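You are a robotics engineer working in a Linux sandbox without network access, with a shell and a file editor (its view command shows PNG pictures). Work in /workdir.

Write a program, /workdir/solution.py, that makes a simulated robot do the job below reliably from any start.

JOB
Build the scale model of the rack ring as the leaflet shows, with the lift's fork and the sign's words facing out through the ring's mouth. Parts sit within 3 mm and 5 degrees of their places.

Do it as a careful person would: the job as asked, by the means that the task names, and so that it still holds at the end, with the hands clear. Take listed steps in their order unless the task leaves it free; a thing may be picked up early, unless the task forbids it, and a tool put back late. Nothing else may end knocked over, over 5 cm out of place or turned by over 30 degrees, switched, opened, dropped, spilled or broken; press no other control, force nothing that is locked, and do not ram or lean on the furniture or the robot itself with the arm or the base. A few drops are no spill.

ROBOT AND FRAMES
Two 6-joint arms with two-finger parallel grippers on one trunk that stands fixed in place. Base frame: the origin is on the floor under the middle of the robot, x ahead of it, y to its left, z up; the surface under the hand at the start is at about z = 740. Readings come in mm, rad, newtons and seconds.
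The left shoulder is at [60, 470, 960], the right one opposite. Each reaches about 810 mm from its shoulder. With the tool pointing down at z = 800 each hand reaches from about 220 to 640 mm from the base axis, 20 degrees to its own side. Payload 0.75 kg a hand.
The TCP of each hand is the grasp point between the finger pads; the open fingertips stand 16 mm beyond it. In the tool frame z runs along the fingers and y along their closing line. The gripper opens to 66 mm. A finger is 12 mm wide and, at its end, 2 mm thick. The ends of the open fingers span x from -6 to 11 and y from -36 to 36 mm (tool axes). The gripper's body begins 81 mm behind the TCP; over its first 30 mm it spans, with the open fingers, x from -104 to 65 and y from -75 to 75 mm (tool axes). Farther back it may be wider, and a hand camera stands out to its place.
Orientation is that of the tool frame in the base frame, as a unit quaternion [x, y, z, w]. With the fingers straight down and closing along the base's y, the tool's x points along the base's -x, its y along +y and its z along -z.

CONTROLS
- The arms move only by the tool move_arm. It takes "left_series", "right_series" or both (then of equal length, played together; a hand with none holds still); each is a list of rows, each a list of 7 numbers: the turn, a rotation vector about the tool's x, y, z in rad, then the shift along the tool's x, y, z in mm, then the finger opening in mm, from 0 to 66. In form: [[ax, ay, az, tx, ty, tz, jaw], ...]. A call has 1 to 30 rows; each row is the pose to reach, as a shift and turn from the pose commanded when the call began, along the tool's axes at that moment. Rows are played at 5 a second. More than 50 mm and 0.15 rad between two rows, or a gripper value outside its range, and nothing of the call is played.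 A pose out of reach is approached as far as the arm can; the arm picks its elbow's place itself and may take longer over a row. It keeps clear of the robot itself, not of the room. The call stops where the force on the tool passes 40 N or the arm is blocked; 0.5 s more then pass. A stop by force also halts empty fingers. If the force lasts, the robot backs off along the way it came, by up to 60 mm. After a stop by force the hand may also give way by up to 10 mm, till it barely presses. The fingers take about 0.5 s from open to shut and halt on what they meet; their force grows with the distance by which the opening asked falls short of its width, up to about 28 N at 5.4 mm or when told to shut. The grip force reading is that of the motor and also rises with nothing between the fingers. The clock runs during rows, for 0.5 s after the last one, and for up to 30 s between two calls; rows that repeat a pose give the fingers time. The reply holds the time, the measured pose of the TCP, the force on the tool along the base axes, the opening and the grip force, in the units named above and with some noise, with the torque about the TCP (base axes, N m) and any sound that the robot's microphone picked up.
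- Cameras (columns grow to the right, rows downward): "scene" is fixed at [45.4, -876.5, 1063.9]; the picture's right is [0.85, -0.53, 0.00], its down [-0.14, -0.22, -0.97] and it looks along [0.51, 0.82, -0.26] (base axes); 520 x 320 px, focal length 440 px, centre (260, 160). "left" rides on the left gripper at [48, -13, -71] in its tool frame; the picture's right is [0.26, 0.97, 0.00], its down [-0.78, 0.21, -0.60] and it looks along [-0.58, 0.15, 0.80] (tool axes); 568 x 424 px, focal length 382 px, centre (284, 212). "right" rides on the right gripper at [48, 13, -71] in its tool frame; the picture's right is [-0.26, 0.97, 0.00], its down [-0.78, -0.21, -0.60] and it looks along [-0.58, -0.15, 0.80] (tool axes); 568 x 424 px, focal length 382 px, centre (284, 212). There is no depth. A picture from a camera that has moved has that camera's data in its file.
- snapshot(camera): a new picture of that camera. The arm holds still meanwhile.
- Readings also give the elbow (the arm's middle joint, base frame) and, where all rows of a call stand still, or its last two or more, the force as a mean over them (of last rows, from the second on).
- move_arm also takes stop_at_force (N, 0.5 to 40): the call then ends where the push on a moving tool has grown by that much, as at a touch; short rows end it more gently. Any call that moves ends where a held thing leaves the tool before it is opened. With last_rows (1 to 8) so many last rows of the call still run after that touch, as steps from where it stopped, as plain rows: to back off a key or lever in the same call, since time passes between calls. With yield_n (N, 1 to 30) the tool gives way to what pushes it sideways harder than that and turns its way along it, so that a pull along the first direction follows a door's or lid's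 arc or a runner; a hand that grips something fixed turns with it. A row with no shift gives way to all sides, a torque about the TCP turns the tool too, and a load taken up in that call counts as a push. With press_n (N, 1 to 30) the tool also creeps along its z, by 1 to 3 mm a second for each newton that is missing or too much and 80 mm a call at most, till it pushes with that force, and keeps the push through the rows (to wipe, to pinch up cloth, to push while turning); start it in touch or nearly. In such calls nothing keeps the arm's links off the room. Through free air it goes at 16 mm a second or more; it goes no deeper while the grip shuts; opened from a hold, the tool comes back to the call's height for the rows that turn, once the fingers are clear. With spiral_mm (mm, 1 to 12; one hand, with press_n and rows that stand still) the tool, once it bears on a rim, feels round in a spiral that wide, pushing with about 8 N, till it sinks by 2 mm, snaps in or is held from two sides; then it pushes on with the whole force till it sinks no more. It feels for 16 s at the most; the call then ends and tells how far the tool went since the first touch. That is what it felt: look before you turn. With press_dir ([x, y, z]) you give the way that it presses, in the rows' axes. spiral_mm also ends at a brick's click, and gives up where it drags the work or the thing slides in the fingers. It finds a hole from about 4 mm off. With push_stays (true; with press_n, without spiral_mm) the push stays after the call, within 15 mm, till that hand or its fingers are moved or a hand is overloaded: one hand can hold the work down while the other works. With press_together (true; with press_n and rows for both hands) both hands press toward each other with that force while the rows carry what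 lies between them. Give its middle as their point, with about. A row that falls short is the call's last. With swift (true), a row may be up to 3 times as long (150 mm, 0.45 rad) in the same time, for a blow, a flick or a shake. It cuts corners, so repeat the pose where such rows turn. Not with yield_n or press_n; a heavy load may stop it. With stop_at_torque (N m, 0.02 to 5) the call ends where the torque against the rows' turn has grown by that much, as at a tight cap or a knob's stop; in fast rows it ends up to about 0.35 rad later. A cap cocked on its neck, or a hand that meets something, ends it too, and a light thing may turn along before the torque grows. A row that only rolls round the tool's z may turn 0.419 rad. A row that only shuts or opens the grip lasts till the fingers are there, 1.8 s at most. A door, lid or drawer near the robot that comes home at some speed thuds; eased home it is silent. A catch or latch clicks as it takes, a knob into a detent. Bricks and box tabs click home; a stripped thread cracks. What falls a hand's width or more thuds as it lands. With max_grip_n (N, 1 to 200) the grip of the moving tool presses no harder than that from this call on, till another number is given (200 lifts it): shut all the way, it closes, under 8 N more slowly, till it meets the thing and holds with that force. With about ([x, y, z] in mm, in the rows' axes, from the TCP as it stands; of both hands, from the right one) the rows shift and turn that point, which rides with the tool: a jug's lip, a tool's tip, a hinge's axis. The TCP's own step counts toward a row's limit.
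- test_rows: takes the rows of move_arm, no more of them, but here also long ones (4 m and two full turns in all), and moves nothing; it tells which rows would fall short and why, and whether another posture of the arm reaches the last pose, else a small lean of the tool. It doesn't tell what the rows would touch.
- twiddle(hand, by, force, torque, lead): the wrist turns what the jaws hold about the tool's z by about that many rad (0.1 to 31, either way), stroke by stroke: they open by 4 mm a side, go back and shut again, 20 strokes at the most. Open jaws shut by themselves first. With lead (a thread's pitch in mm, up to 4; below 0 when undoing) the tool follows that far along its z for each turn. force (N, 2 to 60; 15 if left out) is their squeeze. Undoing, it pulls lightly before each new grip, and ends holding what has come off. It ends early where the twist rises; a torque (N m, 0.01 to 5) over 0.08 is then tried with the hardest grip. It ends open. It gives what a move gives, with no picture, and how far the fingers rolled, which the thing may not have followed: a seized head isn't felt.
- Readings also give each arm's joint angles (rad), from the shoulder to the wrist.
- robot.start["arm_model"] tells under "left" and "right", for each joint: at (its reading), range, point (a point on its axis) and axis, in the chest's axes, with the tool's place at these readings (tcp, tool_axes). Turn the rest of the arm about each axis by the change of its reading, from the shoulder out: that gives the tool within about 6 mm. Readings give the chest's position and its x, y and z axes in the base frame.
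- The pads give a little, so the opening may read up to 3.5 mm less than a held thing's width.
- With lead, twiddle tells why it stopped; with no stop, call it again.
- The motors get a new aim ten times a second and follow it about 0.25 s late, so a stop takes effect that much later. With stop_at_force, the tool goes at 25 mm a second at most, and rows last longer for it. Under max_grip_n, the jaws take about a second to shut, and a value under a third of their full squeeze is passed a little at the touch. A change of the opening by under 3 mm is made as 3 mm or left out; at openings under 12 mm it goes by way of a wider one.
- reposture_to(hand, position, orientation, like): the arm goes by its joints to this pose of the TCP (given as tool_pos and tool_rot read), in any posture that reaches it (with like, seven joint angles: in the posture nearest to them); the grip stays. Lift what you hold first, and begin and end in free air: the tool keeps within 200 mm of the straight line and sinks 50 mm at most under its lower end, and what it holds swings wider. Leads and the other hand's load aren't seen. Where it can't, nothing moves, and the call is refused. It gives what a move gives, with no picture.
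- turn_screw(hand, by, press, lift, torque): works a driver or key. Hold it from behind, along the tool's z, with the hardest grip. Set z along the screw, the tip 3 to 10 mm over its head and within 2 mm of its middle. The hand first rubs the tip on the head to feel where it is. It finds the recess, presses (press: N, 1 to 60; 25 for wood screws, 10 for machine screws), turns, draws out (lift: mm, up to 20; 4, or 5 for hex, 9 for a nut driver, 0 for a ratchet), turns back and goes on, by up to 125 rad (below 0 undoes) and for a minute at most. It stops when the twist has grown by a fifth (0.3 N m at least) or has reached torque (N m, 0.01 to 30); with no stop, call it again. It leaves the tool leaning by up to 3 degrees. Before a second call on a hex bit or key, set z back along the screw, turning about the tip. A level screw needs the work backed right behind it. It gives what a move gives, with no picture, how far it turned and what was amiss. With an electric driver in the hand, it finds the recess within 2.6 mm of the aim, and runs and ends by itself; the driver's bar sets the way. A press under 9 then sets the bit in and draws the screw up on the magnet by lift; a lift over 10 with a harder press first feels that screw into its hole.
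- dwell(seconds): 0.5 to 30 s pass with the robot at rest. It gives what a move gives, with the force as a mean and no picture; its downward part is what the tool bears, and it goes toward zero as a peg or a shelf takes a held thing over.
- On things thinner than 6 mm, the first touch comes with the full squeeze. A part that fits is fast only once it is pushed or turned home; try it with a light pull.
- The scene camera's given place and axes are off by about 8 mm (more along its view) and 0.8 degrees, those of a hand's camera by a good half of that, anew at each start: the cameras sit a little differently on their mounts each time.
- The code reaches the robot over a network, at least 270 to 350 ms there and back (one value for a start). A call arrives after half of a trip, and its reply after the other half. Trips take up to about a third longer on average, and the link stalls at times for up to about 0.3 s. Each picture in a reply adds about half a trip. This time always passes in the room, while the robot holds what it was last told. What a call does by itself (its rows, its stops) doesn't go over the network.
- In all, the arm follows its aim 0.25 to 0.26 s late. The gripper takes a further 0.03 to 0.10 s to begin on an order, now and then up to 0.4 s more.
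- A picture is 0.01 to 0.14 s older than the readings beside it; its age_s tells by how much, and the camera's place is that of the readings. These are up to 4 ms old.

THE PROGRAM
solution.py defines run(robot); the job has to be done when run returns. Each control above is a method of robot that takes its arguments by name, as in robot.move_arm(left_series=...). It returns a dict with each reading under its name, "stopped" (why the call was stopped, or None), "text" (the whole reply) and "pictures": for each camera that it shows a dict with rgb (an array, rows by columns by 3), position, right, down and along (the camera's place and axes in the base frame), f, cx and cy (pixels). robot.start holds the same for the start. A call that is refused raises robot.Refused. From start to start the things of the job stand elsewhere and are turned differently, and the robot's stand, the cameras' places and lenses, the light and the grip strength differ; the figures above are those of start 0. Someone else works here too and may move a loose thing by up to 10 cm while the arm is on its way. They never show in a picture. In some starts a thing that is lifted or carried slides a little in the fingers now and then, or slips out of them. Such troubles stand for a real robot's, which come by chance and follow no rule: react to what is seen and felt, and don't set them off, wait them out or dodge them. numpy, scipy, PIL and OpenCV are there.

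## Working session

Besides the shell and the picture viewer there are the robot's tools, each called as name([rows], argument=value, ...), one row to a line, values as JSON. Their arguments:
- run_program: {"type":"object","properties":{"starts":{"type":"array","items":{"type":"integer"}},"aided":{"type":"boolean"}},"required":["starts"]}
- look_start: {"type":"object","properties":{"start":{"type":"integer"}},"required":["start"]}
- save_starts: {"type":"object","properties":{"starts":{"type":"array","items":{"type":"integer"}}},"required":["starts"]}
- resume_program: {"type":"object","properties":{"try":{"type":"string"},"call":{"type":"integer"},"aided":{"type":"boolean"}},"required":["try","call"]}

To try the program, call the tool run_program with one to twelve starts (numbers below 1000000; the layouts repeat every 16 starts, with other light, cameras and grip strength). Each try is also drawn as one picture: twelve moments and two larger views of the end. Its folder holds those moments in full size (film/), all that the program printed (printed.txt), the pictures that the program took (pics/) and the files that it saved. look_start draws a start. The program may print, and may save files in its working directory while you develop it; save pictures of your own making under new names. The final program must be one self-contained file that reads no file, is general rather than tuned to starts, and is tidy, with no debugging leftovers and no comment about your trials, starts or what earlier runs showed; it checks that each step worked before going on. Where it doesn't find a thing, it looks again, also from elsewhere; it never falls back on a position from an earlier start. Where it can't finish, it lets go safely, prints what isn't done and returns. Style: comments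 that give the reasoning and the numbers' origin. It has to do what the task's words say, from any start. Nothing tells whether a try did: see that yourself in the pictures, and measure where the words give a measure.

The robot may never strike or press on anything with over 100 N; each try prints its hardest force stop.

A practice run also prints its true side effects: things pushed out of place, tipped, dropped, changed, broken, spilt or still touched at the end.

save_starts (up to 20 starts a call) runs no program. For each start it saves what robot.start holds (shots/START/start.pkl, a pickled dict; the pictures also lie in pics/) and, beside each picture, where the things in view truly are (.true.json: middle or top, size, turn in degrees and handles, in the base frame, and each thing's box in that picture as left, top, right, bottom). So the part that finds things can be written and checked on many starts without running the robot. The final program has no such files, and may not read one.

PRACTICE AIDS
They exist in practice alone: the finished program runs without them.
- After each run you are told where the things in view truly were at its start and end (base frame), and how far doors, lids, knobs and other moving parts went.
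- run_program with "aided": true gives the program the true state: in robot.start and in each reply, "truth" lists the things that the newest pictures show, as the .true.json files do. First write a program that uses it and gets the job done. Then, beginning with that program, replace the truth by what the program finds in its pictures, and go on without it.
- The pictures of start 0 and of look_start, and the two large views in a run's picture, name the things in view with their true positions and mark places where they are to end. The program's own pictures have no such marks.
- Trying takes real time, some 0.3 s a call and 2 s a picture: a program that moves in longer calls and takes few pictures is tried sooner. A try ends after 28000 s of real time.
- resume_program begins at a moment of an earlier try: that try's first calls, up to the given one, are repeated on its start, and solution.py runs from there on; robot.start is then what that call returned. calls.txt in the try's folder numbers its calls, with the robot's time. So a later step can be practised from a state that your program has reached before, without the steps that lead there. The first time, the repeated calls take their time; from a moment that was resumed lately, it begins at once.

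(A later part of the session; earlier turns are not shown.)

```bash
cd /workdir; ls; wc -l src/*.py; cat tools/mk.sh; cat src/l_build.py
```

```text
data
pics
runs
shots
solution.py
src
start0
tools
view
    97 src/a_geom.py
    94 src/b_kin.py
   134 src/c_shape.py
   193 src/d_parts.py
   296 src/e_fit.py
    59 src/f_find.py
   167 src/g_world.py
   174 src/h_arm.py
   144 src/i_bench.py
   342 src/j_look.py
   132 src/k_plan.py
   312 src/l_build.py
  2144 total
#!/bin/bash
# builds solution.py from the sources, plus any extra files given
cd /workdir; cat src/*.py "$@" > solution.py; python -c "import ast;ast.parse(open('/workdir/solution.py').read())"
# ======================================================================================
# Taking parts and putting them in their places
# ======================================================================================

GRASP_GATE = (2, 2, 2, 1.2, 1.2)
# Where a part comes down on the rim time after time, its aim is shifted by so many gates' widths.
FEELING_ROUND = ((0, 0), (0, 0), (0, 1.5), (0, -1.5), (1.5, 0), (-1.5, 0), (0, 3), (0, -3))


class Builder(Planner):
    def __init__(self, robot):
        super().__init__(robot)
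        self.filled = {"board": self.board}  # place: the part that has been put there

    def make_room(self, arm, poses):
        """Park the other arm if it is near these tool poses."""
        other = self.other(arm)
        if clearance(arm.side, arm.solve(poses), OPEN, [], other=self.balls(other), table=False).min() < MARGIN:
            self.park(other)

    # ---- Taking

    def pick(self, move):
        part, arm, width = move.part, move.arm, move.width
        expected, seated = part.T @ move.grasp, part.seat is not None
        self.make_room(arm, np.r_[way_down(part, part.T, seated) @ move.grasp, [expected @ shift(-BACK_OFF * Z)]])
        self.travel(arm, arm.solve(expected @ shift(-BACK_OFF * Z)), width + SPARE)
        try:
            for next_stop in (shift(-24 * Z), np.eye(4)):
                if self.measure([self.look(arm)], {part: RELEASED if seated else standing(part)}, arm):
                    self.lose(part)
                if part.T is None or span(part.T @ move.grasp, expected) > 25:
                    raise Trouble(f"the {part.name} isn't where it was")
                arm.glide(shift(5 * Z) @ part.T @ move.grasp @ next_stop, 10)
            if not arm.home_in(shift(PINCH), part.T @ move.grasp @ shift(PINCH), GRASP_GATE, 0):
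                raise Trouble(f"the fingers didn't get round the {part.name}")
            arm.grip([width + 6, width, width - 6, 0, 0])
            if not max(width - 12, 0.7) < arm.width < width + 4:
                raise Trouble(f"the fingers didn't close on the {part.name}")
        except Trouble:
            self.let_go(arm, width)
            raise
        hold = inv(arm.tool()) @ part.T
        arm.hold = shift(-Y * (hold @ move.grasp)[1, 3]) @ hold  # the fingers have centred it
        arm.load, arm.span, part.seat = part, width, None
        for T in way_down(part, arm.tool() @ arm.hold, seated)[-2::-1]:
            arm.glide(T @ inv(arm.hold), 9)
        self.check_hold(arm)

    def check_hold(self, arm):
        """See how the load lies in the fingers now."""
        part = arm.load
        for doubt in (GRIPPED, SLIPPED):
            view = self.look(arm)
            if arm.width < 0.7:
                break
            if not self.measure([view], {part: doubt}, arm):
                return
        raise Trouble(f"the {part.name} doesn't lie in the hand as it did")

    def let_go(self, arm, width):
        arm.load = None
        if arm.jaw < width:
            arm.grip([max(width - 3, 3), width + 3, width + SPARE, width + SPARE])
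        arm.glide(arm.tool() @ shift(-BACK_OFF * Z), 12)

    # ---- Putting

    def target(self, part, height=0.0):
        """The pose, so far above its seat, in which a part's two tips are in line with its partners as they truly stand."""
        depth, names = min(height, part.sink), (STEPS[part.place] * 2)[:2]
        tips = np.array([carry(self.filled[name].T @ inv(seat_of(name)) @ seat_of(part.place), tip + depth * Z)
                         for name, tip in zip(names, part.tips)]) + (height - depth) * Z
        up = self.board.T[:3, 2]
        across = unit(np.cross(up, tips[1] - tips[0]))
        R = np.c_[np.cross(across, up), across, up]
        return pose(R, tips.mean(0) - R @ part.tips.mean(0))

    def partners(self, part):
        return [self.filled[name] for name in STEPS[part.place] if name != "board"]

    def post_observer(self, arm, poses, doubts):
        """Bring the other hand's camera to where it will best show the held part against its partner."""
        part, observer = arm.load, self.other(arm)
        way = arm.solve(np.r_[poses @ inv(arm.hold), [poses[-1] @ inv(arm.hold) @ shift(-BACK_OFF * Z)]])
        Q = self.viewpoints(observer, carry(poses[-2], part.tips.mean(0)), (140, 300), (10, 60), self.balls(arm, way), most=30)
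        errors = []
        for q in Q:
            views = [View(self.arms, a, a.lens) for a in (arm, observer)]
            for view in views:
                view.reads = {arm: arm.reading_at(way[-3]), observer: observer.reading_at(q)}
            errors.append(self.foreseen_error(part, views, doubts))
        return [view.arm for view in self.look_from(observer, Q, 12 * np.array(errors))]

    def foreseen_error(self, part, views, doubts):
        """How far (mm) such views would leave the part's tips in doubt against its partner."""
        scene = Scene(self, doubts)
        sights = scene.sights(views, doubts)
        index = free_vars(sights)
        H = block_diag(*(var.info for var in index))
        for s in sights:
            J, w = s.equations(index, 1.0, 0.6)
            H += J.T @ (w[:, None] * J)
        chain = scene.chain(part, views[0])
        tips, axes = np.repeat(carry(product(chain), part.tips), 3, 0), np.tile(np.diag([1, 1, 0.5]), (2, 1))
        L = leverage(chain, tips, axes, index) - leverage(scene.chains[self.filled[STEPS[part.place][0]]], tips, axes, index)
        return np.sqrt(np.trace(L @ np.linalg.solve(H, L.T)) / 2)

    def lower(self, arm, target):
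        """Feel the load down its line, target(height), till it bears. Returns the height at which it does."""
        part, owed, wound = arm.load, 0.0, np.zeros(2)

        def standing_at():
            tips = carry(part.T, part.tips.mean(0))
            above = tips[2] - carry(target(0), part.tips.mean(0))[2]
            return above, (carry(target(above), part.tips.mean(0)) - tips)[:2]

        height, miss = standing_at()
        for _ in range(40):
            # Its partner guides it, so a small miss is one of the estimate, and one that lasts isn't fought.
            step, aside = np.clip(height, 2, 5), unit(miss) * max(norm(miss) - 0.5, 0) * (norm(wound) < 4)
            arm.slide([*aside, -step])
            before, (height, miss) = (height, miss), standing_at()
            wound += aside - before[1] + miss
            owed = 0 if before[0] - height > max(0.5 * step, 0.7) else owed + step - before[0] + height
            if owed > (TOUCH if height < 2.5 else 2 * TOUCH) or height < -4:
                break
        return height

    def set_down(self, arm, spot):
        part = arm.load
        poses = way_down(part, spot, False)
        self.make_room(arm, poses @ inv(arm.hold))
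        self.travel(arm, arm.solve(poses[0] @ inv(arm.hold)))
        self.check_hold(arm)
        arm.glide(shift(8 * Z) @ spot @ inv(arm.hold), 10)
        self.lower(arm, lambda height: shift(height * Z) @ spot)
        part.floor, part.T = spot[2, 3], flat(*part.T[:2, 3], spot[2, 3], yaw_of(part.T))
        self.let_go(arm, arm.span)

    def insert(self, arm, alike):
        part = arm.load
        arm.hold = arm.hold @ alike
        doubts = {self.board: SURVEYED, **{partner: partner.slop for partner in self.partners(part)}, part: GRIPPED}
        poses = way_down(part, self.board.T @ seat_of(part.place), True)
        self.make_room(arm, poses @ inv(arm.hold))
        self.travel(arm, arm.solve(poses[0] @ inv(arm.hold)))
        self.check_hold(arm)
        cameras = self.post_observer(arm, poses, doubts) + [arm]

        def inspect():
            amiss = self.measure([self.look(camera) for camera in cameras], doubts, arm)
            if amiss:
                self.suspects = [thing for thing in amiss if thing is not part]
                raise Trouble("not as expected: " + ", ".join(thing.name for thing in amiss))

        inspect()
        try:
            self.mate(arm, inspect)
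        except Trouble:
            if arm.width > 0.7:
                arm.glide(shift(Z * (poses[0, 2, 3] - part.T[2, 3])) @ arm.tool(), 6)
            raise
        part.seat, self.filled[part.place] = inv(self.board.T) @ part.T, part
        self.let_go(arm, arm.span)
        self.suspects = self.partners(part) + [part]
        if self.verdict(self.suspects, [self.look(camera) for camera in cameras]) == []:
            self.suspects = []

    def mate(self, arm, inspect):
        """Line the load up over its partners by sight, and feel it home."""
        part, target = arm.load, functools.partial(self.target, arm.load)
        middle = shift(part.tips.mean(0))
        for offset in part.entry[1:]:
            arm.glide(target(offset[2]) @ shift(*offset[:2], 0) @ inv(arm.hold), 8)
        for aside in FEELING_ROUND:
            def goal():
                return target(part.sink) @ middle @ shift(*(aside * part.gate[3:]), 0)

            inspect()
            if part.name == "bin":  # pressing on the tray would tip the mast, so it is let go just above its floor
                if arm.home_in(arm.hold @ middle, goal(), part.gate, 0) or part.T[2, 3] < goal()[2, 3] + 1:
                    return
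            else:
                arm.home_in(arm.hold @ middle, goal(), part.gate, -3)
                inspect()
                if arm.home_in(arm.hold @ middle, goal(), part.gate, 2.5) and self.lower(arm, target) < 2.5:
                    return
            arm.glide(target(part.entry[-1, 2]) @ inv(arm.hold), 5)
        raise Trouble(f"the {part.name} wouldn't go in")

    # ---- Checking

    def sits(self, part):
        """Whether a part is in its place, with a margin for the error of measuring against the task's 3 mm and 5 degrees."""
        seat = self.target(part)
        off = gap(part.T, seat)
        return norm(carry(part.T, part.tips) - carry(seat, part.tips)).max() < 2.4 and norm(off[:3]) < 4.5 * DEG

    def verdict(self, things, views):
        """Those of the built-in things that these views don't show in their places."""
        parts = [thing for thing in things if thing is not self.board]
        doubts = {self.board: SURVEYED, **{part: RELEASED for part in parts}}
        return self.measure(views, doubts, views[-1].arm) or [part for part in parts if not self.sits(part)]

    def review(self, things):
        """Look at built-in things from new sides. Those that are wrong every time are taken off the books."""
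        wrong, middle = list(self.filled.values()), np.mean([carry(thing.T, thing.shape.centre) for thing in things], 0)
        for _ in range(3):
            views = [view for arm in self.arms if not arm.load for view in self.peek(arm, middle, (150, 280), (25, 70))]
            wrong = [thing for thing in self.verdict(things, views) if thing in wrong] if views else wrong
            if not wrong:
                return
        for thing in wrong:
            print(f"The {thing.name} isn't in its place.")
        raise GiveUp("todo")

    def lose(self, thing):
        """Forget a thing's pose. It may have been moved by 10 cm."""
        was = carry(thing.T, thing.shape.centre)
        self.lost[thing] = was, keep_out(circle(100 + thing.shape.radius, 12) + was[:2], thing.shape.corners[:, 2].max())
        thing.T = thing.seat = None

    def find_lost(self):
        """Search round the last known spot of each lost thing, and then ever farther."""
        for thing, (was, _) in list(self.lost.items()):
            views = []
            for reach in (130, 170, 300, 1000):
                area = np.clip(was[[0, 0, 1, 1]] + reach * np.array([-1, 1, -1, 1]), *np.reshape(TABLE_AREA, (2, 2)).repeat(2, 0).T)
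                self.sweep(views, area, 2 if reach < 200 else 4)
                self.search([thing], views, area + thing.shape.radius * np.array([-1, 1, -1, 1]))
                if thing.T is not None:
                    del self.lost[thing]
                    break
            else:
                raise GiveUp(f"the {thing.name} wasn't found")

    # ---- The job

    def choose(self, place):
        """The next move for a place; the plain sections are alike, so it takes the one that is easiest to bring."""
        parts = [part for part in self.things.values() if isinstance(part, Part)]
        if not any(part.place == place for part in parts):
            name = "plain" if place in ("right", "back", "left") else place
            moves = []
            for part in [part for part in parts if part.place is None and part.name.startswith(name)]:
                part.place = place
                moves.append(self.plan(part))
                part.place = None
            min(moves, key=lambda move: move.cost).part.place = place
        part = next(part for part in parts if part.place == place)
        move = self.plan(part)
        if move.cost == np.inf and not self.holder_of(part):
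            move = min([move, *self.clearing(part)], key=lambda move: move.cost)
        if move.cost == np.inf:
            raise Trouble(f"no grasp brings the {part.name} to its place")
        return move

    def advance(self, place):
        """Make one move toward filling a place."""
        move = self.choose(place)
        if not self.holder_of(move.part):
            self.pick(move)
            move = self.plan(move.part) if move.part.place == place else move
        if move.spot is not None:
            self.set_down(move.arm, move.spot)
        elif np.isfinite(move.cost):
            self.insert(move.arm, move.alike)

    def take_stock(self):
        """Make sure of whatever has been lost or is in doubt."""
        for arm in self.arms:
            if arm.load and arm.width < 0.7:
                print(f"The {arm.load.name} has slipped out of the {arm.side} hand.")
                self.lose(arm.load)
                arm.load = None
        self.find_lost()
        if self.suspects:
            self.review(self.suspects)
            self.suspects = []

    def build(self):
        self.suspects, tries = [], collections.Counter()
        while True:
            place = next((place for place in STEPS if place not in self.filled), None)
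            tries[place] += 1
            if tries[place] > 10:
                raise GiveUp("it took too many tries")
            try:
                self.take_stock()
                if place is None:
                    return
                self.advance(place)
            except Trouble as trouble:
                print(f"{place}: {trouble}")


class GiveUp(Exception):
    """The job can't be finished."""


def run(robot):
    builder = Builder(robot)
    try:
        builder.survey()
        builder.build()
    except (Trouble, GiveUp) as reason:
        print(f"Gave up: {reason}. Not done: {', '.join(place for place in STEPS if place not in builder.filled)}.")
    for arm in builder.arms:
        builder.park(arm)
```

```bash
cd /workdir; cat src/g_world.py src/h_arm.py
```

```text
# ======================================================================================
# The things on the table, their places in the model, and how they may be held
# ======================================================================================

SPARE = 12.0  # the jaws open so much wider than what they take
BACK_OFF = 55.0  # how far back along its fingers a hand begins and ends a grasp
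ASKEW = 20.0  # the drawback of a grasp that isn't square to the gripped faces


class Thing:
    """Something on the table. turns is the number of yaws that look alike."""

    def __init__(self, name, shape, turns=1):
        self.name, self.shape, self.outline, self.turns = name, shape, shape, turns  # a search goes by the outline
        self.T = None  # where it is taken to be; None while that isn't known
        self.floor = TABLE  # the height of what it stands on
        self.seat = None  # its pose on the board, once it is built in
        dots = np.vstack([shape.corners, shape.P])
        self.dots = dots[np.unique(np.round(dots / 7), axis=0, return_index=True)[1]]

    def alike(self):
        return [turn(Z * 2 * np.pi * k / self.turns) for k in range(self.turns)]


class Part(Thing):
    """holds: (point, closing direction, width, drawback) in its own frame.

    entry: offsets from its seat, through which it is brought in; at the last one it is lined up.
    tips: two points of the features that mate; sink: how far those slide together.
    gate: how far off (as in Arm.home_in) they may meet; about half of what their fit allows.
    slop: how loosely it sits in its place, as the spreads of a Var."""

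    def __init__(self, name, shape, turns, holds, entry, tips, sink, gate, slop=(0.5, 0.5, 1.5, 0.9, 0.9, 0.5)):
        super().__init__(name, shape, turns)
        self.entry, self.tips = np.array(entry, float), np.array(tips, float)
        self.sink, self.gate, self.slop = sink, np.array(gate), slop
        self.grasps, self.widths, self.drawbacks = map(np.array, zip(*grasps_of(shape, holds)))
        self.steady = name not in ("mast", "sign")  # these two barely stand by themselves
        self.place = None  # the name of its place in the model


def grasps_of(shape, holds):
    """Tool poses in a part's frame in which the open hand is clear of it and both fingertips will meet it.

    They lean about the closing line. Some are also askew to the gripped faces, a last resort for reach."""
    half, lean, skew = grid((0, 180), within(75, 7.5), within(21, 7)).T
    turns = spin(2, half * DEG) @ spin(1, lean * DEG) @ spin(0, skew * DEG)
    for point, closing, width, drawback in holds:
        R = np.c_[np.cross(closing, -Z), closing, -Z] @ turns
        balls, tips = hand_balls("left", width + SPARE), grid((-5, 5), (-0.5, 0.5), [3.85])
        rise = -3.85 - (R[:, 2] @ (tips * [1, width + SPARE, 1]).T).min(1)  # keeps the fingertips' lowest corner at its height
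        pinch = pose(R, point + np.outer(rise, Z))
        way_in = pinch[:, None] @ shift(np.outer(np.linspace(0, -BACK_OFF, 5), Z) - PINCH)
        clear = (shape.distance(carry(way_in, balls[:, :3])) - balls[:, 3]).min((1, 2)) > 1.8
        meets = shape.distance(carry(pinch, tips * [0.8, 0.8 * width, 0.5])).reshape(-1, 2, 2).min(1).max(1) < 0
        for k in np.flatnonzero(clear & meets):
            yield way_in[k, 0], width, drawback + (lean[k] / 40) ** 2 + ASKEW * abs(skew[k]) / 7


def make_things():
    def rack(name, colour, pin_bay=None):
        holds = [(carry(bay_frame(a), [0, PIN_RADIUS - 4, RACK_HEIGHT - 8]), bay_frame(a)[:3, 1], BAY_OUT - BAY_IN + 8,
                  abs(a) / 20) for a in BAYS]
        holes = at_height(arc(PEG_RADIUS, 80, 100, 1) - [0, RACK_RADIUS], 0)
        # Neighbours stand 2 mm apart, so a section comes down outside the ring and is moved in over its pegs.
        section = Part(name, rack_shape(colour, pin_bay), 1, holds, [(0, 22, 40), (0, 22, 15), (0, 0, 13)],
                       holes, 8, (0.7, 0.7, 0.8, 0.7, 0.7))
        section.outline = rack_shape("grey", None)
        return section

    def pair(x, y=0):
        return [(-x, y, 0), (x, y, 0)]

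    things = [
        Thing("board", board_shape()),
        Thing("leaflet", leaflet_shape()),
        Thing("holder", holder_shape()),
        Part("pedestal", pedestal_shape(), 4, [((0, 0, 17), rot(Z * a * DEG) @ X, 30, 0) for a in range(0, 180, 15)],
             [(0, 0, 35), (0, 0, 13)], pair(6), 7, (1, 1, 1, 0.5, 0.5)),
        Part("mast", mast_shape(), 4, [((0, 0, 70), axis, 12, 0) for axis in (X, Y)],
             [(0, 0, 45), (0, 0, SOCKET_DEPTH + 6)], pair(6), SOCKET_DEPTH, (0.8, 0.8, 1, 0.7, 0.7), (2.5, 2.5, 2, 0.8, 0.8, 0.5)),
        Part("fork", fork_shape(), 1, [((0, SLEEVE_AT, 10), X, 20, 0), ((0, SLEEVE_AT, 14), Y, 20, 2), ((0, -12, 5.5), X, 26, 6)],
             [(0, 0, 78), (0, 0, 56)], pair(6, SLEEVE_AT), 50, (1, 1, 1, 0.7, 0.7), (2.5, 2.5, 2, 2.5, 2.5, 1.5)),
        Part("bin", bin_shape(), 2, [((0, 0, 12), X, 19, 0), ((0, 0, 12), Y, 29, 1)],
             [(0, 0, 35), (0, 0, 11)], pair(8), 1.3, (1.2, 1.2, 1, 0.6, 0.6)),
        rack("red-footed rack section", "red", 20),
        rack("green-footed rack section", "green", -20),
        *(rack(f"plain rack section {k}", "grey") for k in (1, 2, 3)),
        Part("tie beam", beam_shape(), 2, [((x, 0, 6), Y, 22, abs(x) / 50) for x in (0, -25, 25, -50, 50)],
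             [(0, 0, 40), (0, 0, 18)], pair(67.55), 11, (1, 0.5, 0.25, 0.4, 0.4)),
        Part("sign", sign_shape(), 1, [((x, 0, 21), Y, 3, abs(x) / 25) for x in (0, -25, 25)],
             [(0, 0, 35), (0, 0, SLOT_DEPTH + 6)], pair(40), SLOT_DEPTH, (1, 0.7, 0.3, 0.5, 0.22))]
    return {thing.name: thing for thing in things}


# The places in the leaflet's order, each with the places of what it rests on.
STEPS = {"pedestal": ["board"], "mast": ["pedestal"], "fork": ["mast"], "bin": ["fork"],
         "right": ["board"], "back": ["board"], "left": ["board"], "red": ["board"], "green": ["board"],
         "tie beam": ["red", "green"], "sign": ["tie beam"]}


def seat_of(place):
    """The pose on the board that belongs to a place."""
    mast = DECK + 26 - SOCKET_DEPTH
    across = PIN_RADIUS * np.sin(-50 * DEG)  # the top pins stand 50 degrees round from the board's x
    if place in FIELDS:
        return flat(0, 0, DECK, (FIELDS[place] - 90) * DEG) @ shift(0, RACK_RADIUS, 0)
    return shift({"board": (0, 0, 0), "pedestal": (0, 0, DECK), "mast": (0, 0, mast),
                  "fork": (0, -SLEEVE_AT, mast + COLLAR_TOP),
                  "bin": (0, TRAY_AT - SLEEVE_AT, mast + COLLAR_TOP + TRAY_FLOOR),
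                  "tie beam": (0, across, DECK + RACK_HEIGHT),
                  "sign": (0, across, DECK + RACK_HEIGHT + 9 - SLOT_DEPTH)}[place])


def stand_shape():
    """The robot's own slab and the columns under its shoulders."""
    s = Shape(1e3)
    s.prism(rect(-500, 172, -620, 620), 770, 835)
    for at in SHOULDER.values():
        s.prism(circle(75, 8) + at[:2], 835, 920)
    return s.done()


STAND = stand_shape()
FAR = 60.0  # gaps wider than this are all alike


def arm_balls(side, Q, jaw):
    """Centres and radii of the balls that stand for an arm and its hand, in each of the postures."""
    _, points, T = links(side, Q)
    hand = hand_balls(side, jaw)
    shoulder, elbow, wrist = (points[:, k, None] for k in (1, 2, 3))
    u = np.linspace(0, 1, 7)[:-1, None]
    limbs = np.concatenate([elbow + u * (wrist - elbow), elbow + u[1:4] * (shoulder - elbow)], 1)
    return np.concatenate([carry(T, hand[:, :3]), limbs], 1), np.r_[hand[:, 3], [42] * 9], T


def gaps_to(shape, T, centres, radii):
    """Per posture, the least gap between its balls and a shape that stands at T."""
    local = carry(inv(T), centres)
    low, high = shape.corners.min(0), shape.corners.max(0)
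    near = np.maximum(low - local, local - high).max(-1) - radii < FAR
    gaps = np.full(near.shape, FAR)
    if near.any():
        gaps[near] = shape.distance(local[near]) - np.broadcast_to(radii, near.shape)[near]
    return np.minimum(gaps.min(-1), FAR)


def clearance(side, Q, jaw, things, load=None, other=None, table=True):
    """Per posture, the least gap (mm) to the table, the stand, the things and the other arm's balls.

    load is a held thing's points in the tool's frame."""
    centres, radii, T = arm_balls(side, np.atleast_2d(Q), jaw)
    if load is not None:
        centres, radii = np.concatenate([centres, carry(T, load)], 1), np.r_[radii, np.zeros(len(load))]
    gaps = np.full(len(centres), FAR)
    if table:
        gaps = np.minimum((centres[..., 2] - radii).min(1) - TABLE, gaps_to(STAND, np.eye(4), centres, radii + 10))
    for thing in things:
        gaps = np.minimum(gaps, gaps_to(thing.shape, thing.T, centres, radii))
    if other is not None:
        for size in np.unique(other[1]):
            apart = cKDTree(other[0][other[1] == size]).query(centres, distance_upper_bound=size + 42 + FAR)[0]
            gaps = np.minimum(gaps, (apart - radii).min(1) - size)
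    return gaps


# ======================================================================================
# Driving a soft arm
# ======================================================================================

class Trouble(Exception):
    """A step that didn't work out."""


OPEN = 66.0
# Measured from readings against commands, per joint: the sag (rad per N m of weight), the lag that
# friction usually leaves (rad) and the most that it leaves in free air.
SAG = np.array([0, 2.7, 2.7, 9, 9, 0]) / 1000
USUAL_LAG = np.array([5.5, 11.5, 7.5, 3, 3.5, 4.5]) / 1000
MOST_LAG = np.array([13, 21, 17, 14, 16, 24]) / 1000
TOUCH = 4.5  # mm of commanded descent without progress that show contact; the arm gives about 1 mm per N
LEVER = 280.0  # mm that one rad of turn counts for, so that both row limits are met alike


def span(A, B):
    """How far apart tool poses are, in mm of shift or its worth in turn."""
    cosine = ((A[..., :3, :3] * B[..., :3, :3]).sum((-1, -2)) - 1) / 2
    return np.maximum(norm(A[..., :3, 3] - B[..., :3, 3]), LEVER * np.arccos(cosine.clip(-1, 1)))


def timed(side, Q, pace):
    """One posture per row along Q, at most pace mm apart, starting and ending gently."""
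    T = forward(side, Q)
    steps = np.maximum(span(T[1:], T[:-1]), LEVER * np.abs(np.diff(Q, axis=0)).max(1) * 0.7) + 1e-6
    done = np.cumsum(steps) - steps / 2
    speed = np.minimum(pace, np.sqrt(2 * 14 * np.minimum(done, steps.sum() - done)))  # 14 mm per row squared
    clock = np.r_[0, np.cumsum(steps / speed)]
    ticks = np.linspace(0, clock[-1], int(np.ceil(clock[-1])) + 1)[1:]
    return np.stack([np.interp(ticks, clock, q) for q in Q.T], 1)


class Arm:
    """Postures are true ones: the readings, corrected by the joints' offsets and the tilt of the arm's foot."""

    def __init__(self, robot, side):
        self.robot, self.side = robot, side
        self.offset, self.tilt, self.bias = np.zeros(6), np.zeros(2), np.zeros(6)
        self.load = self.hold = self.span = None  # the held Part, its pose in the tool's frame, and its width
        self.jaw, self.aim = OPEN, None  # as commanded
        self.note(robot.start)
        self.lens = Picture(robot.start["pictures"][side])  # stands in for pictures yet to be taken
        self.mount = self.given_mount = inv(self.tool()) @ self.lens.given

    def note(self, reply):
        self.read, self.width = joints_read(self.side, reply), reply[self.side + "_width"]
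        if self.load:
            self.load.T = self.tool() @ self.hold

    def stance(self):
        return shift(SHOULDER[self.side]) @ turn([*self.tilt, 0]) @ shift(-SHOULDER[self.side])

    def tool(self, read=None):
        return self.stance() @ forward(self.side, (self.read if read is None else read) + self.offset)

    def posture(self):
        return inverse(self.side, self.tool())

    def reading_at(self, Q):
        return inverse(self.side, inv(self.stance()) @ forward(self.side, Q)) - self.offset

    def solve(self, T):
        Q = inverse(self.side, T)
        if np.min(slack(Q)) < -0.06:
            raise Trouble("the pose is out of reach")
        return Q

    def sag(self, q):
        return SAG * gravity(self.side, q) + self.bias

    def rest(self):
        """Put the command where the arm is. Rows are relative to it, and no reading tells it."""
        self.aim = self.read - self.sag(self.read)
        T = forward(self.side, self.aim)
        self.note(self.robot.reposture_to(hand=self.side, position=T[:3, 3], like=np.insert(self.aim, 2, 0),
                                          orientation=Rotation.from_matrix(T[:3, :3]).as_quat()))

    def send(self, aims, jaws):
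        """Play commanded postures as rows."""
        rows = [(self.aim, self.jaw)]
        for aim, jaw in zip(aims, np.broadcast_to(jaws, len(aims))):
            last = rows[-1][0]
            parts = 1 + int(span(forward(self.side, aim), forward(self.side, last)) / 41)
            rows += [(last + (aim - last) * (k + 1) / parts, float(jaw)) for k in range(parts)]
        for batch in (rows[k:k + 30] for k in range(1, len(rows), 30)):
            moves = inv(forward(self.side, self.aim)) @ forward(self.side, np.array([aim for aim, _ in batch]))
            series = [[*rotvec(M[:3, :3]), *M[:3, 3], jaw] for M, (_, jaw) in zip(moves, batch)]
            reply = self.robot.move_arm(**{self.side + "_series": np.array(series)})
            self.aim, self.jaw = batch[-1]
            self.note(reply)
            if reply["stopped"] or "as far as the arm can" in reply["text"]:
                self.rest()
                raise Trouble(f"the {self.side} arm was stopped: {reply['stopped'] or 'out of reach'}")

    def lag(self):
        """How far each joint stands from where its command would put it without friction."""
        return self.read - self.aim - self.sag(self.read)

    def play(self, Q, jaw=None):
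        """Run through postures. Each joint's command leads it by its sag and by its friction's lag."""
        lag = self.lag().clip(-MOST_LAG, MOST_LAG) * [1, 1, 1, 0, 0, 0]
        aims, start, anchor, way = [], self.read, self.read, np.zeros(6)
        for q in self.reading_at(Q):
            moves = np.abs(q - anchor) > 5e-4
            way, anchor = np.where(moves, np.sign(q - anchor), way), np.where(moves, q, anchor)
            lag = np.where(moves, -way * USUAL_LAG, lag)
            aims.append(q - self.sag(q) - lag)
        self.send(aims, self.jaw if jaw is None else jaw)
        # Long moves show how far the middle of the friction band is from the sag as reckoned.
        self.bias += 0.15 * (self.lag() + way * USUAL_LAG).clip(-0.01, 0.01) * (np.abs(self.read - start) > 0.03)

    def line(self, T, start=None):
        """Postures along the straight way to a tool pose."""
        start = self.tool() if start is None else start
        d = gap(T, start)
        return self.solve(np.array([nudged(start, d * u) for u in np.linspace(0, 1, 3 + int(span(T, start) / 4))]))

    def glide(self, T, pace):
        """Straight to a tool pose; friction leaves it 1 to 3 mm off."""
        self.play(timed(self.side, self.line(T), pace))

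    def slide(self, by):
        """Shift the command without turning it, so that the arm pushes like a spring on what stops it."""
        self.send([inverse(self.side, shift(by) @ forward(self.side, self.aim))], self.jaw)

    def creep(self, steps):
        """Small steps of single joints. One that sticks keeps its lead, so repeating the step pushes harder.

        The big joints without a step are commanded to where they are, so that friction holds them still."""
        way, lag = np.sign(steps), self.lag()
        lag = np.where(way, -way * np.maximum(-way * lag, 0.7 * USUAL_LAG), lag * [0, 0, 0, 1, 1, 1])
        self.send([self.read + steps - self.sag(self.read) - lag], self.jaw)

    def home_in(self, frame, goal, gate, depth):
        """Bring a frame that rides on the tool down through a goal, and so many mm on. False if something stops it.

        gate: how far off it may pass, as three turns (degrees) and two shifts, in level axes with the goal's yaw.
        Moving all joints at once never gets that close. So the wrist, and then shoulder turn and elbow, are
        brought to their final angles while the frame hovers, and the shoulder alone swings it down."""
        axes, gate = np.kron(np.eye(2), rot(-Z * yaw_of(goal))), np.multiply(gate, [DEG, DEG, DEG, 1, 1])
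        owed, sunk, before = 0.0, 0.0, 0.0
        for _ in range(80):
            J, miss = axes @ jacobian(self.side, self.posture(), frame[:3, 3]), axes @ gap(goal, self.tool() @ frame)
            height, fall = -miss[5], -J[5, 1]
            owed = owed + sunk - (before - height) if sunk and before - height < max(0.4 * sunk, 0.5) else 0.0
            if owed > TOUCH + 1.5:
                return False
            steps = np.r_[np.linalg.solve(J[3:, :3], miss[3:]), 0, 0, 0]
            askew = np.abs((miss - J @ steps)[:3] / gate[:3]).max() > 1
            if askew:
                steps = np.linalg.solve(J, miss)
            shares = (J + np.outer(J[:, 1], J[5] / fall))[:5] * steps / gate[:, None]  # of the miss that the swing would leave
            if (not askew and norm(shares[3:].sum(1)) < 1) or (sunk and height < min(1.0, 2 - depth)):
                if height < 0.5 - depth:
                    return True
                sunk = np.clip(height + depth, 1.0, 3.0)
                steps = np.eye(6)[1] * sunk / fall
            else:
                sunk, hover, shares = 0.0, steps[1] * fall, np.abs(shares).max(0)
                steps = np.sign(steps) * np.abs(steps).clip(6e-4, 0.03) * (shares >= min(0.4, shares.max()))
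                steps[1] = 0 if 1.5 < hover < 7 else (hover - 4) / fall
            before = height
            self.creep(steps)
        return False

    def grip(self, jaws):
        """Work the fingers through these openings, with every joint's command mid-band so that nothing springs."""
        jaws = np.r_[self.jaw, np.clip(jaws, 0, OPEN)]
        self.send([self.read - self.sag(self.read)] * len(jaws), jaws)
```

```bash
cd /workdir; cat src/i_bench.py src/k_plan.py
```

```text
# ======================================================================================
# Getting about the bench
# ======================================================================================

MARGIN = 24.0  # mm kept clear in quick moves: sag, trailing and cut corners take up to about 15
POINTING_DOWN = pose(np.diag([-1.0, 1, -1]))


class NoWay(Trouble):
    """No clear route was found, so nothing has moved."""


def keep_out(outline, height):
    """A block of space that may hold something that hasn't been seen."""
    shape = Shape(1e3)
    shape.prism(outline, 0, height)
    block = Thing("unseen", shape.done())
    block.T = shift(0, 0, TABLE)
    return block


class Bench:
    def __init__(self, robot):
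        self.robot, self.things = robot, make_things()
        self.board = self.things["board"]
        self.arms = [Arm(robot, side) for side in SHOULDER]
        self.rng = np.random.default_rng(0)
        self.lost = {}  # thing: where it was last, and a block over all the room that it may now take up
        # No part is over 120 mm high; the leaflet, 265 mm high, stands at the back.
        self.unseen = [keep_out(rect(150, 1200, -900, 900), 135), keep_out(rect(600, 1200, -900, 900), 280)]

    def other(self, arm):
        return self.arms[arm is self.arms[0]]

    def holder_of(self, thing):
        return next((arm for arm in self.arms if arm.load is thing), None)

    def known(self):
        return [thing for thing in self.things.values() if thing.T is not None]

    def obstacles(self, *but):
        return [thing for thing in self.known() if thing not in but] + self.unseen + [block for _, block in self.lost.values()]

    def balls(self, arm, Q=None):
        """An arm as an obstacle, swollen because the robot keeps its own distance from itself."""
        centres, radii, _ = arm_balls(arm.side, np.atleast_2d(arm.posture() if Q is None else Q), arm.jaw)
        return centres.reshape(-1, 3), np.tile(np.ceil(radii / 15) * 15 + 15, len(centres))

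    def gaps(self, arm, Q, jaw, balls):
        load = carry(arm.hold, arm.load.dots) if arm.load else None
        return clearance(arm.side, Q, jaw, self.obstacles(arm.load), load, balls)

    def leg(self, arm, a, b):
        """Postures from a to b, straight in the joints; the wrist keeps a load upright where it can."""
        length = max(span(*forward(arm.side, np.array([a, b]))), 450 * np.abs(a - b).max())
        Q = np.linspace(a, b, 3 + int(length / 14))
        if arm.load:
            T = forward(arm.side, Q)
            up = (T @ arm.hold)[:, :3, 2]
            wanted = unit(np.linspace(up[0], up[-1], len(Q)))
            turns = unit(np.cross(up, wanted)) * np.arccos((up * wanted).sum(1).clip(-1, 1))[:, None]
            R = Rotation.from_rotvec(turns).as_matrix() @ T[:, :3, :3]
            level = inverse(arm.side, pose(R, wrist_of(T) + WRIST_TO_TCP * R[..., 2]))
            if slack(level).min() > -0.06 and np.abs(np.diff(level, axis=0)).max() < 0.2:
                return level
        return Q

    def vias(self, arm, ends, scatter):
        """Postures to pass through: raised along the direct way, drawn back from its ends, and so many at random."""
        direct = self.leg(arm, *ends)
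        bases = forward(arm.side, direct[np.linspace(0, len(direct) - 1, 4).astype(int)])
        raised = [shift(Z * up + back * unit((SHOULDER[arm.side] - T[:3, 3]) * [1, 1, 0])) @ T
                  for T in bases for up, back in ((45, 0), (90, 0), (140, 20), (200, 50), (90, 90), (170, 140), (30, 70))]
        backed = [shift(Z * up) @ T @ shift(-back * Z) for T in bases[[0, -1]] for back in (40, 100) for up in (0, 40)]
        random = self.rng.choice(ends, scatter) + self.rng.normal(size=(scatter, 6)) * self.rng.uniform(0.05, 0.4, (scatter, 1))
        Q = np.vstack([inverse(arm.side, np.array(raised + backed)), random, self.home(arm)])
        return Q[slack(Q) > 0]

    def route(self, arm, goal, jaw, margin):
        """The shortest clear chain of legs; None if there is none."""
        ends, balls = np.array([arm.posture(), goal]), self.balls(self.other(arm))
        poses, room = forward(arm.side, ends), self.gaps(arm, ends, jaw, balls)

        def clear(Q):  # near the ends, where it is slow, the way may be as narrow as they are
            need = (room - 2 + (margin / 54) ** 2 * span(forward(arm.side, Q)[:, None], poses)).min(1)
            return self.gaps(arm, Q, jaw, balls) >= np.minimum(need, margin)

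        vias = self.vias(arm, ends, 0 if margin == MARGIN else 120)
        nodes = np.vstack([ends, vias[clear(vias)]])
        T = forward(arm.side, nodes)
        cost = np.maximum(span(T[:, None], T), LEVER * np.abs(nodes[:, None] - nodes).max(-1)) + 120  # a stop's worth
        legs = {}
        for _ in range(150):
            length, before = shortest_path(cost, indices=0, return_predecessors=True)
            if not np.isfinite(length[1]):
                break
            chain = [1]
            while chain[0]:
                chain.insert(0, before[chain[0]])
            for i, j in zip(chain, chain[1:]):
                if (i, j) not in legs:
                    legs[i, j] = self.leg(arm, nodes[i], nodes[j])
                    if not clear(legs[i, j]).all():
                        cost[i, j] = np.inf
                        break
            else:
                return [legs[step] for step in zip(chain, chain[1:])]
        return None

    def home(self, arm):
        """High over the arm's own side, out of the other's way."""
        return inverse(arm.side, shift(330, 0.85 * SHOULDER[arm.side][1], 1010) @ POINTING_DOWN)

    def travel(self, arm, goal, jaw=None, may_park=True):
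        """Go to a posture, slowly where only a narrow way is found. The jaws shut at the start, or open at the end."""
        jaw, other = arm.jaw if jaw is None or arm.load else jaw, self.other(arm)
        narrow = min(jaw, arm.jaw)
        if may_park and clearance(arm.side, goal, jaw, [], other=self.balls(other), table=False)[0] < 0.5 * MARGIN:
            self.park(other)
        for margin, pace in ((MARGIN, 30 if arm.load else 37), (MARGIN / 2, 14)):
            legs = self.route(arm, goal, arm.width if arm.load else narrow, margin)
            if legs is None and may_park and self.park(other):
                legs = self.route(arm, goal, arm.width if arm.load else narrow, margin)
            if legs:
                Q = np.vstack([np.vstack([timed(arm.side, leg, pace), leg[-1]]) for leg in legs])
                return arm.play(Q, np.where(np.arange(len(Q)) < len(Q) - 3, narrow, jaw))
        raise NoWay(f"no clear way for the {arm.side} arm")

    def park(self, arm):
        """Send an arm home; True if it had to move for that."""
        away = np.abs(arm.posture() - self.home(arm)).max() > 0.1
        if away:
            self.travel(arm, self.home(arm), may_park=False)
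        return away

    def viewpoints(self, arm, target, distance, steepness, balls=None, most=150):
        """Clear postures that aim the arm's camera at a point, from within these distances and angles."""
        around, roll = self.rng.uniform(0, 2 * np.pi, (2, 4000))
        R = spin(2, around) @ spin(1, (90 + self.rng.uniform(*steepness, 4000)) * DEG) @ spin(2, roll)
        Q = inverse(arm.side, pose(R, target - self.rng.uniform(*distance, (4000, 1)) * R[..., 2]) @ inv(arm.mount))
        Q = Q[slack(Q) > 0.06][:4 * most]
        return Q[self.gaps(arm, Q, OPEN, balls) > MARGIN + 2][:most] if len(Q) else Q


# ======================================================================================
# Choosing an arm and a grasp, and a spot to change them where no grasp serves from start to finish
# ======================================================================================

LIFT = 45.0
DETOUR = 5.0  # setting a part down and taking it anew costs as much as so much awkwardness


def way_down(part, T, seated):
    """The poses that a part passes through on its way down to T, or up from it."""
    offsets = np.vstack([part.entry if seated else Z * LIFT, np.zeros(3)])
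    return T[..., None, :, :] @ shift(offsets)


def hand_postures(arm, way, grasps):
    """Postures by stage and grasp: along a part's way down, and with the empty hand backing off from it."""
    tools = way[..., None, :, :] @ grasps
    backed = tools[..., -1:, :, :, :] @ shift(np.outer([0.3, 0.6, 1], -BACK_OFF * Z))[:, None]
    return inverse(arm.side, np.concatenate([tools, backed], -4))


def stretch(Q):
    """Per grasp, the awkwardness of coming near the joints' limits."""
    free = slack(Q).min(-2)
    return np.where(free > -0.02, ((0.25 - free).clip(0) / 0.2) ** 2 + 300 * (0.02 - free).clip(0), np.inf)


class Planner(Lookout):
    def awkwardness(self, part, T, seated, grasps, widths, wanted=None):
        """Per arm and grasp, the cost of holding a part at T; infinite where it can't be done."""
        on_board = seated or T[2, 3] > TABLE + DECK - 3
        near = [thing for thing in self.obstacles(part) if not (on_board and thing is self.board)]
        way, costs = way_down(part, T, seated), []
        if seated and any(gaps_to(thing.shape, thing.T, carry(way, part.dots), 0).min() < 3 for thing in near if thing.seat is None):
            return np.full((2, len(grasps)), np.inf)
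        for k, arm in enumerate(self.arms):
            Q = hand_postures(arm, way, grasps)
            cost = stretch(Q) + (0 if wanted is None else np.where(np.isfinite(wanted[k]), 0, np.inf))
            for width in np.unique(widths):
                some = np.flatnonzero(np.isfinite(cost) & (widths == width))
                if len(some):
                    postures = Q[:, some].reshape(-1, 6)
                    room, low = (clearance(arm.side, postures, width + SPARE, things, table=table).reshape(len(Q), -1).min(0)
                                 for things, table in ((near, False), ([self.board], True)))
                    cost[some] += np.where((room > 2.5) & (low > 0.8), ((12 - room).clip(0) / 6) ** 2, np.inf)
            costs.append(cost)
        return np.array(costs)

    def spots(self, part):
        """Free places to stand a part on: the table, or the board between its pegs."""
        rows = grid(np.arange(*TABLE_AREA[:2], 20), np.arange(*TABLE_AREA[2:], 20), np.arange(0, 360 / part.turns, 15) * DEG)
        rows = rows[self.rng.random(len(rows)) < np.where(norm(rows[:, :2] - self.board.T[:2, 3]) < 150, 1, 0.12)]
        T = pose(spin(2, rows[:, 2]), at_height(rows[:, :2], TABLE))
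        foot = part.dots[part.dots[:, 2] < 5][::2]
        on_board = np.abs(carry(inv(self.board.T) @ T, 0.6 * foot)[..., :2]).max((1, 2)) < 135
        on_table = (carry(T, foot)[..., :2] @ self.table_top[:, :2].T + self.table_top[:, 2]).max((1, 2)) < 0
        on_table &= gaps_to(self.board.shape, self.board.T, carry(T, foot), 0) > 15
        studs = carry(self.board.T, at_height(np.vstack([PEGS, square(8)]), 1.5))
        on_board &= part.shape.distance(carry(inv(T), studs)).min(1) > 9
        T[on_board, 2, 3] += DECK
        T = T[on_board | on_table]
        for thing in self.obstacles(part, self.board):
            T = T[gaps_to(thing.shape, thing.T, carry(T, part.dots[::2]), 0) > 12]
        return T

    def plan(self, part):
        """The next move toward the part's place: its cost, the arm, the grasp and its width, and where it leads.

        That is a spot or, in the part's own frame, the one of its alike turns that is to lie on its seat."""
        move = self.plan_among(part, part.drawbacks < ASKEW)
        return move if move.cost < ASKEW else self.plan_among(part, part.drawbacks < np.inf)

    def plan_among(self, part, allowed):
        grasps, widths, drawbacks = part.grasps[allowed], part.widths[allowed], part.drawbacks[allowed]
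        holder = self.holder_of(part)
        if holder:
            grasps, widths, drawbacks = np.r_[[inv(holder.hold)], grasps], np.r_[holder.span, widths], np.r_[0, drawbacks]
            first = np.full((2, len(grasps)), np.inf)
            first[self.arms.index(holder), 0] = 0
        else:
            first = drawbacks + self.awkwardness(part, part.T, part.seat is not None, grasps, widths)
        seat, turns = self.board.T @ seat_of(part.place), part.alike()
        ends = np.array([self.awkwardness(part, seat @ inv(alike), True, grasps, widths) for alike in turns])
        ends[..., drawbacks >= ASKEW] += ASKEW  # such a hold may yet twist, so it is better changed before fine work
        way, k, g = np.unravel_index((first + ends).argmin(), ends.shape)
        best = Move((first + ends).min(), part, self.arms[k], grasps[g], widths[g], None, turns[way])
        toll = DETOUR * (1 if part.steady else 6)
        if best.cost > toll + 1:
            last = drawbacks + ends.min(0) + toll
            last[:, :bool(holder)] = np.inf
            best = min([best, *self.detours(part, self.spots(part), grasps, widths, first, last)], key=lambda move: move.cost)
        return best

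    def detours(self, part, spots, grasps, widths, first, last):
        """Moves to the spots where one of the first grasps can hand over to one of the last."""
        hope = np.zeros(len(spots))
        for costs in (first, last):
            cheapest = np.full(len(spots), np.inf)
            for arm, cost in zip(self.arms, costs):
                some = np.argsort(cost)[:min(24, np.isfinite(cost).sum())]
                for g in some:
                    Q = hand_postures(arm, way_down(part, spots, False), grasps[g:g + 1])
                    cheapest = np.minimum(cheapest, cost[g] + stretch(Q)[:, 0])
            spots, hope = spots[np.isfinite(cheapest)], (hope + cheapest)[np.isfinite(cheapest)]
        best = np.inf
        for s in np.argsort(hope + self.rng.uniform(0, 1, len(hope)))[:150]:
            if hope[s] < best - 0.5:
                here = self.awkwardness(part, spots[s], False, grasps, widths, np.minimum(first, last))
                k, g = np.unravel_index((first + here).argmin(), first.shape)
                cost = (first + here).min() + (last + here).min()
                best = min(best, cost)
                yield Move(cost, part, self.arms[k], grasps[g], widths[g], spots[s], None)

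    def clearing(self, part):
        """Where a loose part is in this one's way, the move that stands it elsewhere on the table."""
        loose = [thing for thing in self.obstacles(part) if isinstance(thing, Part) and thing.seat is None and thing.steady]
        for other in loose:
            T, other.T = other.T, None
            move = self.plan(part)
            other.T = T
            if np.isfinite(move.cost):
                poses = np.array([part.T, self.board.T @ seat_of(part.place) if move.spot is None else move.spot])
                taken = np.vstack([carry(poses, part.dots).reshape(-1, 3), carry(poses[0] @ move.grasp, np.outer(range(-400, 0, 20), Z))])
                spots = self.spots(other)
                spots = spots[(spots[:, 2, 3] == TABLE) & (cKDTree(taken[:, :2]).query(spots[:, :2, 3])[0] > 170)]
                first = other.drawbacks + self.awkwardness(other, T, False, other.grasps, other.widths)
                yield from self.detours(other, spots, other.grasps, other.widths, first, np.tile(other.drawbacks, (2, 1)))


Move = collections.namedtuple("Move", "cost part arm grasp width spot alike")
```

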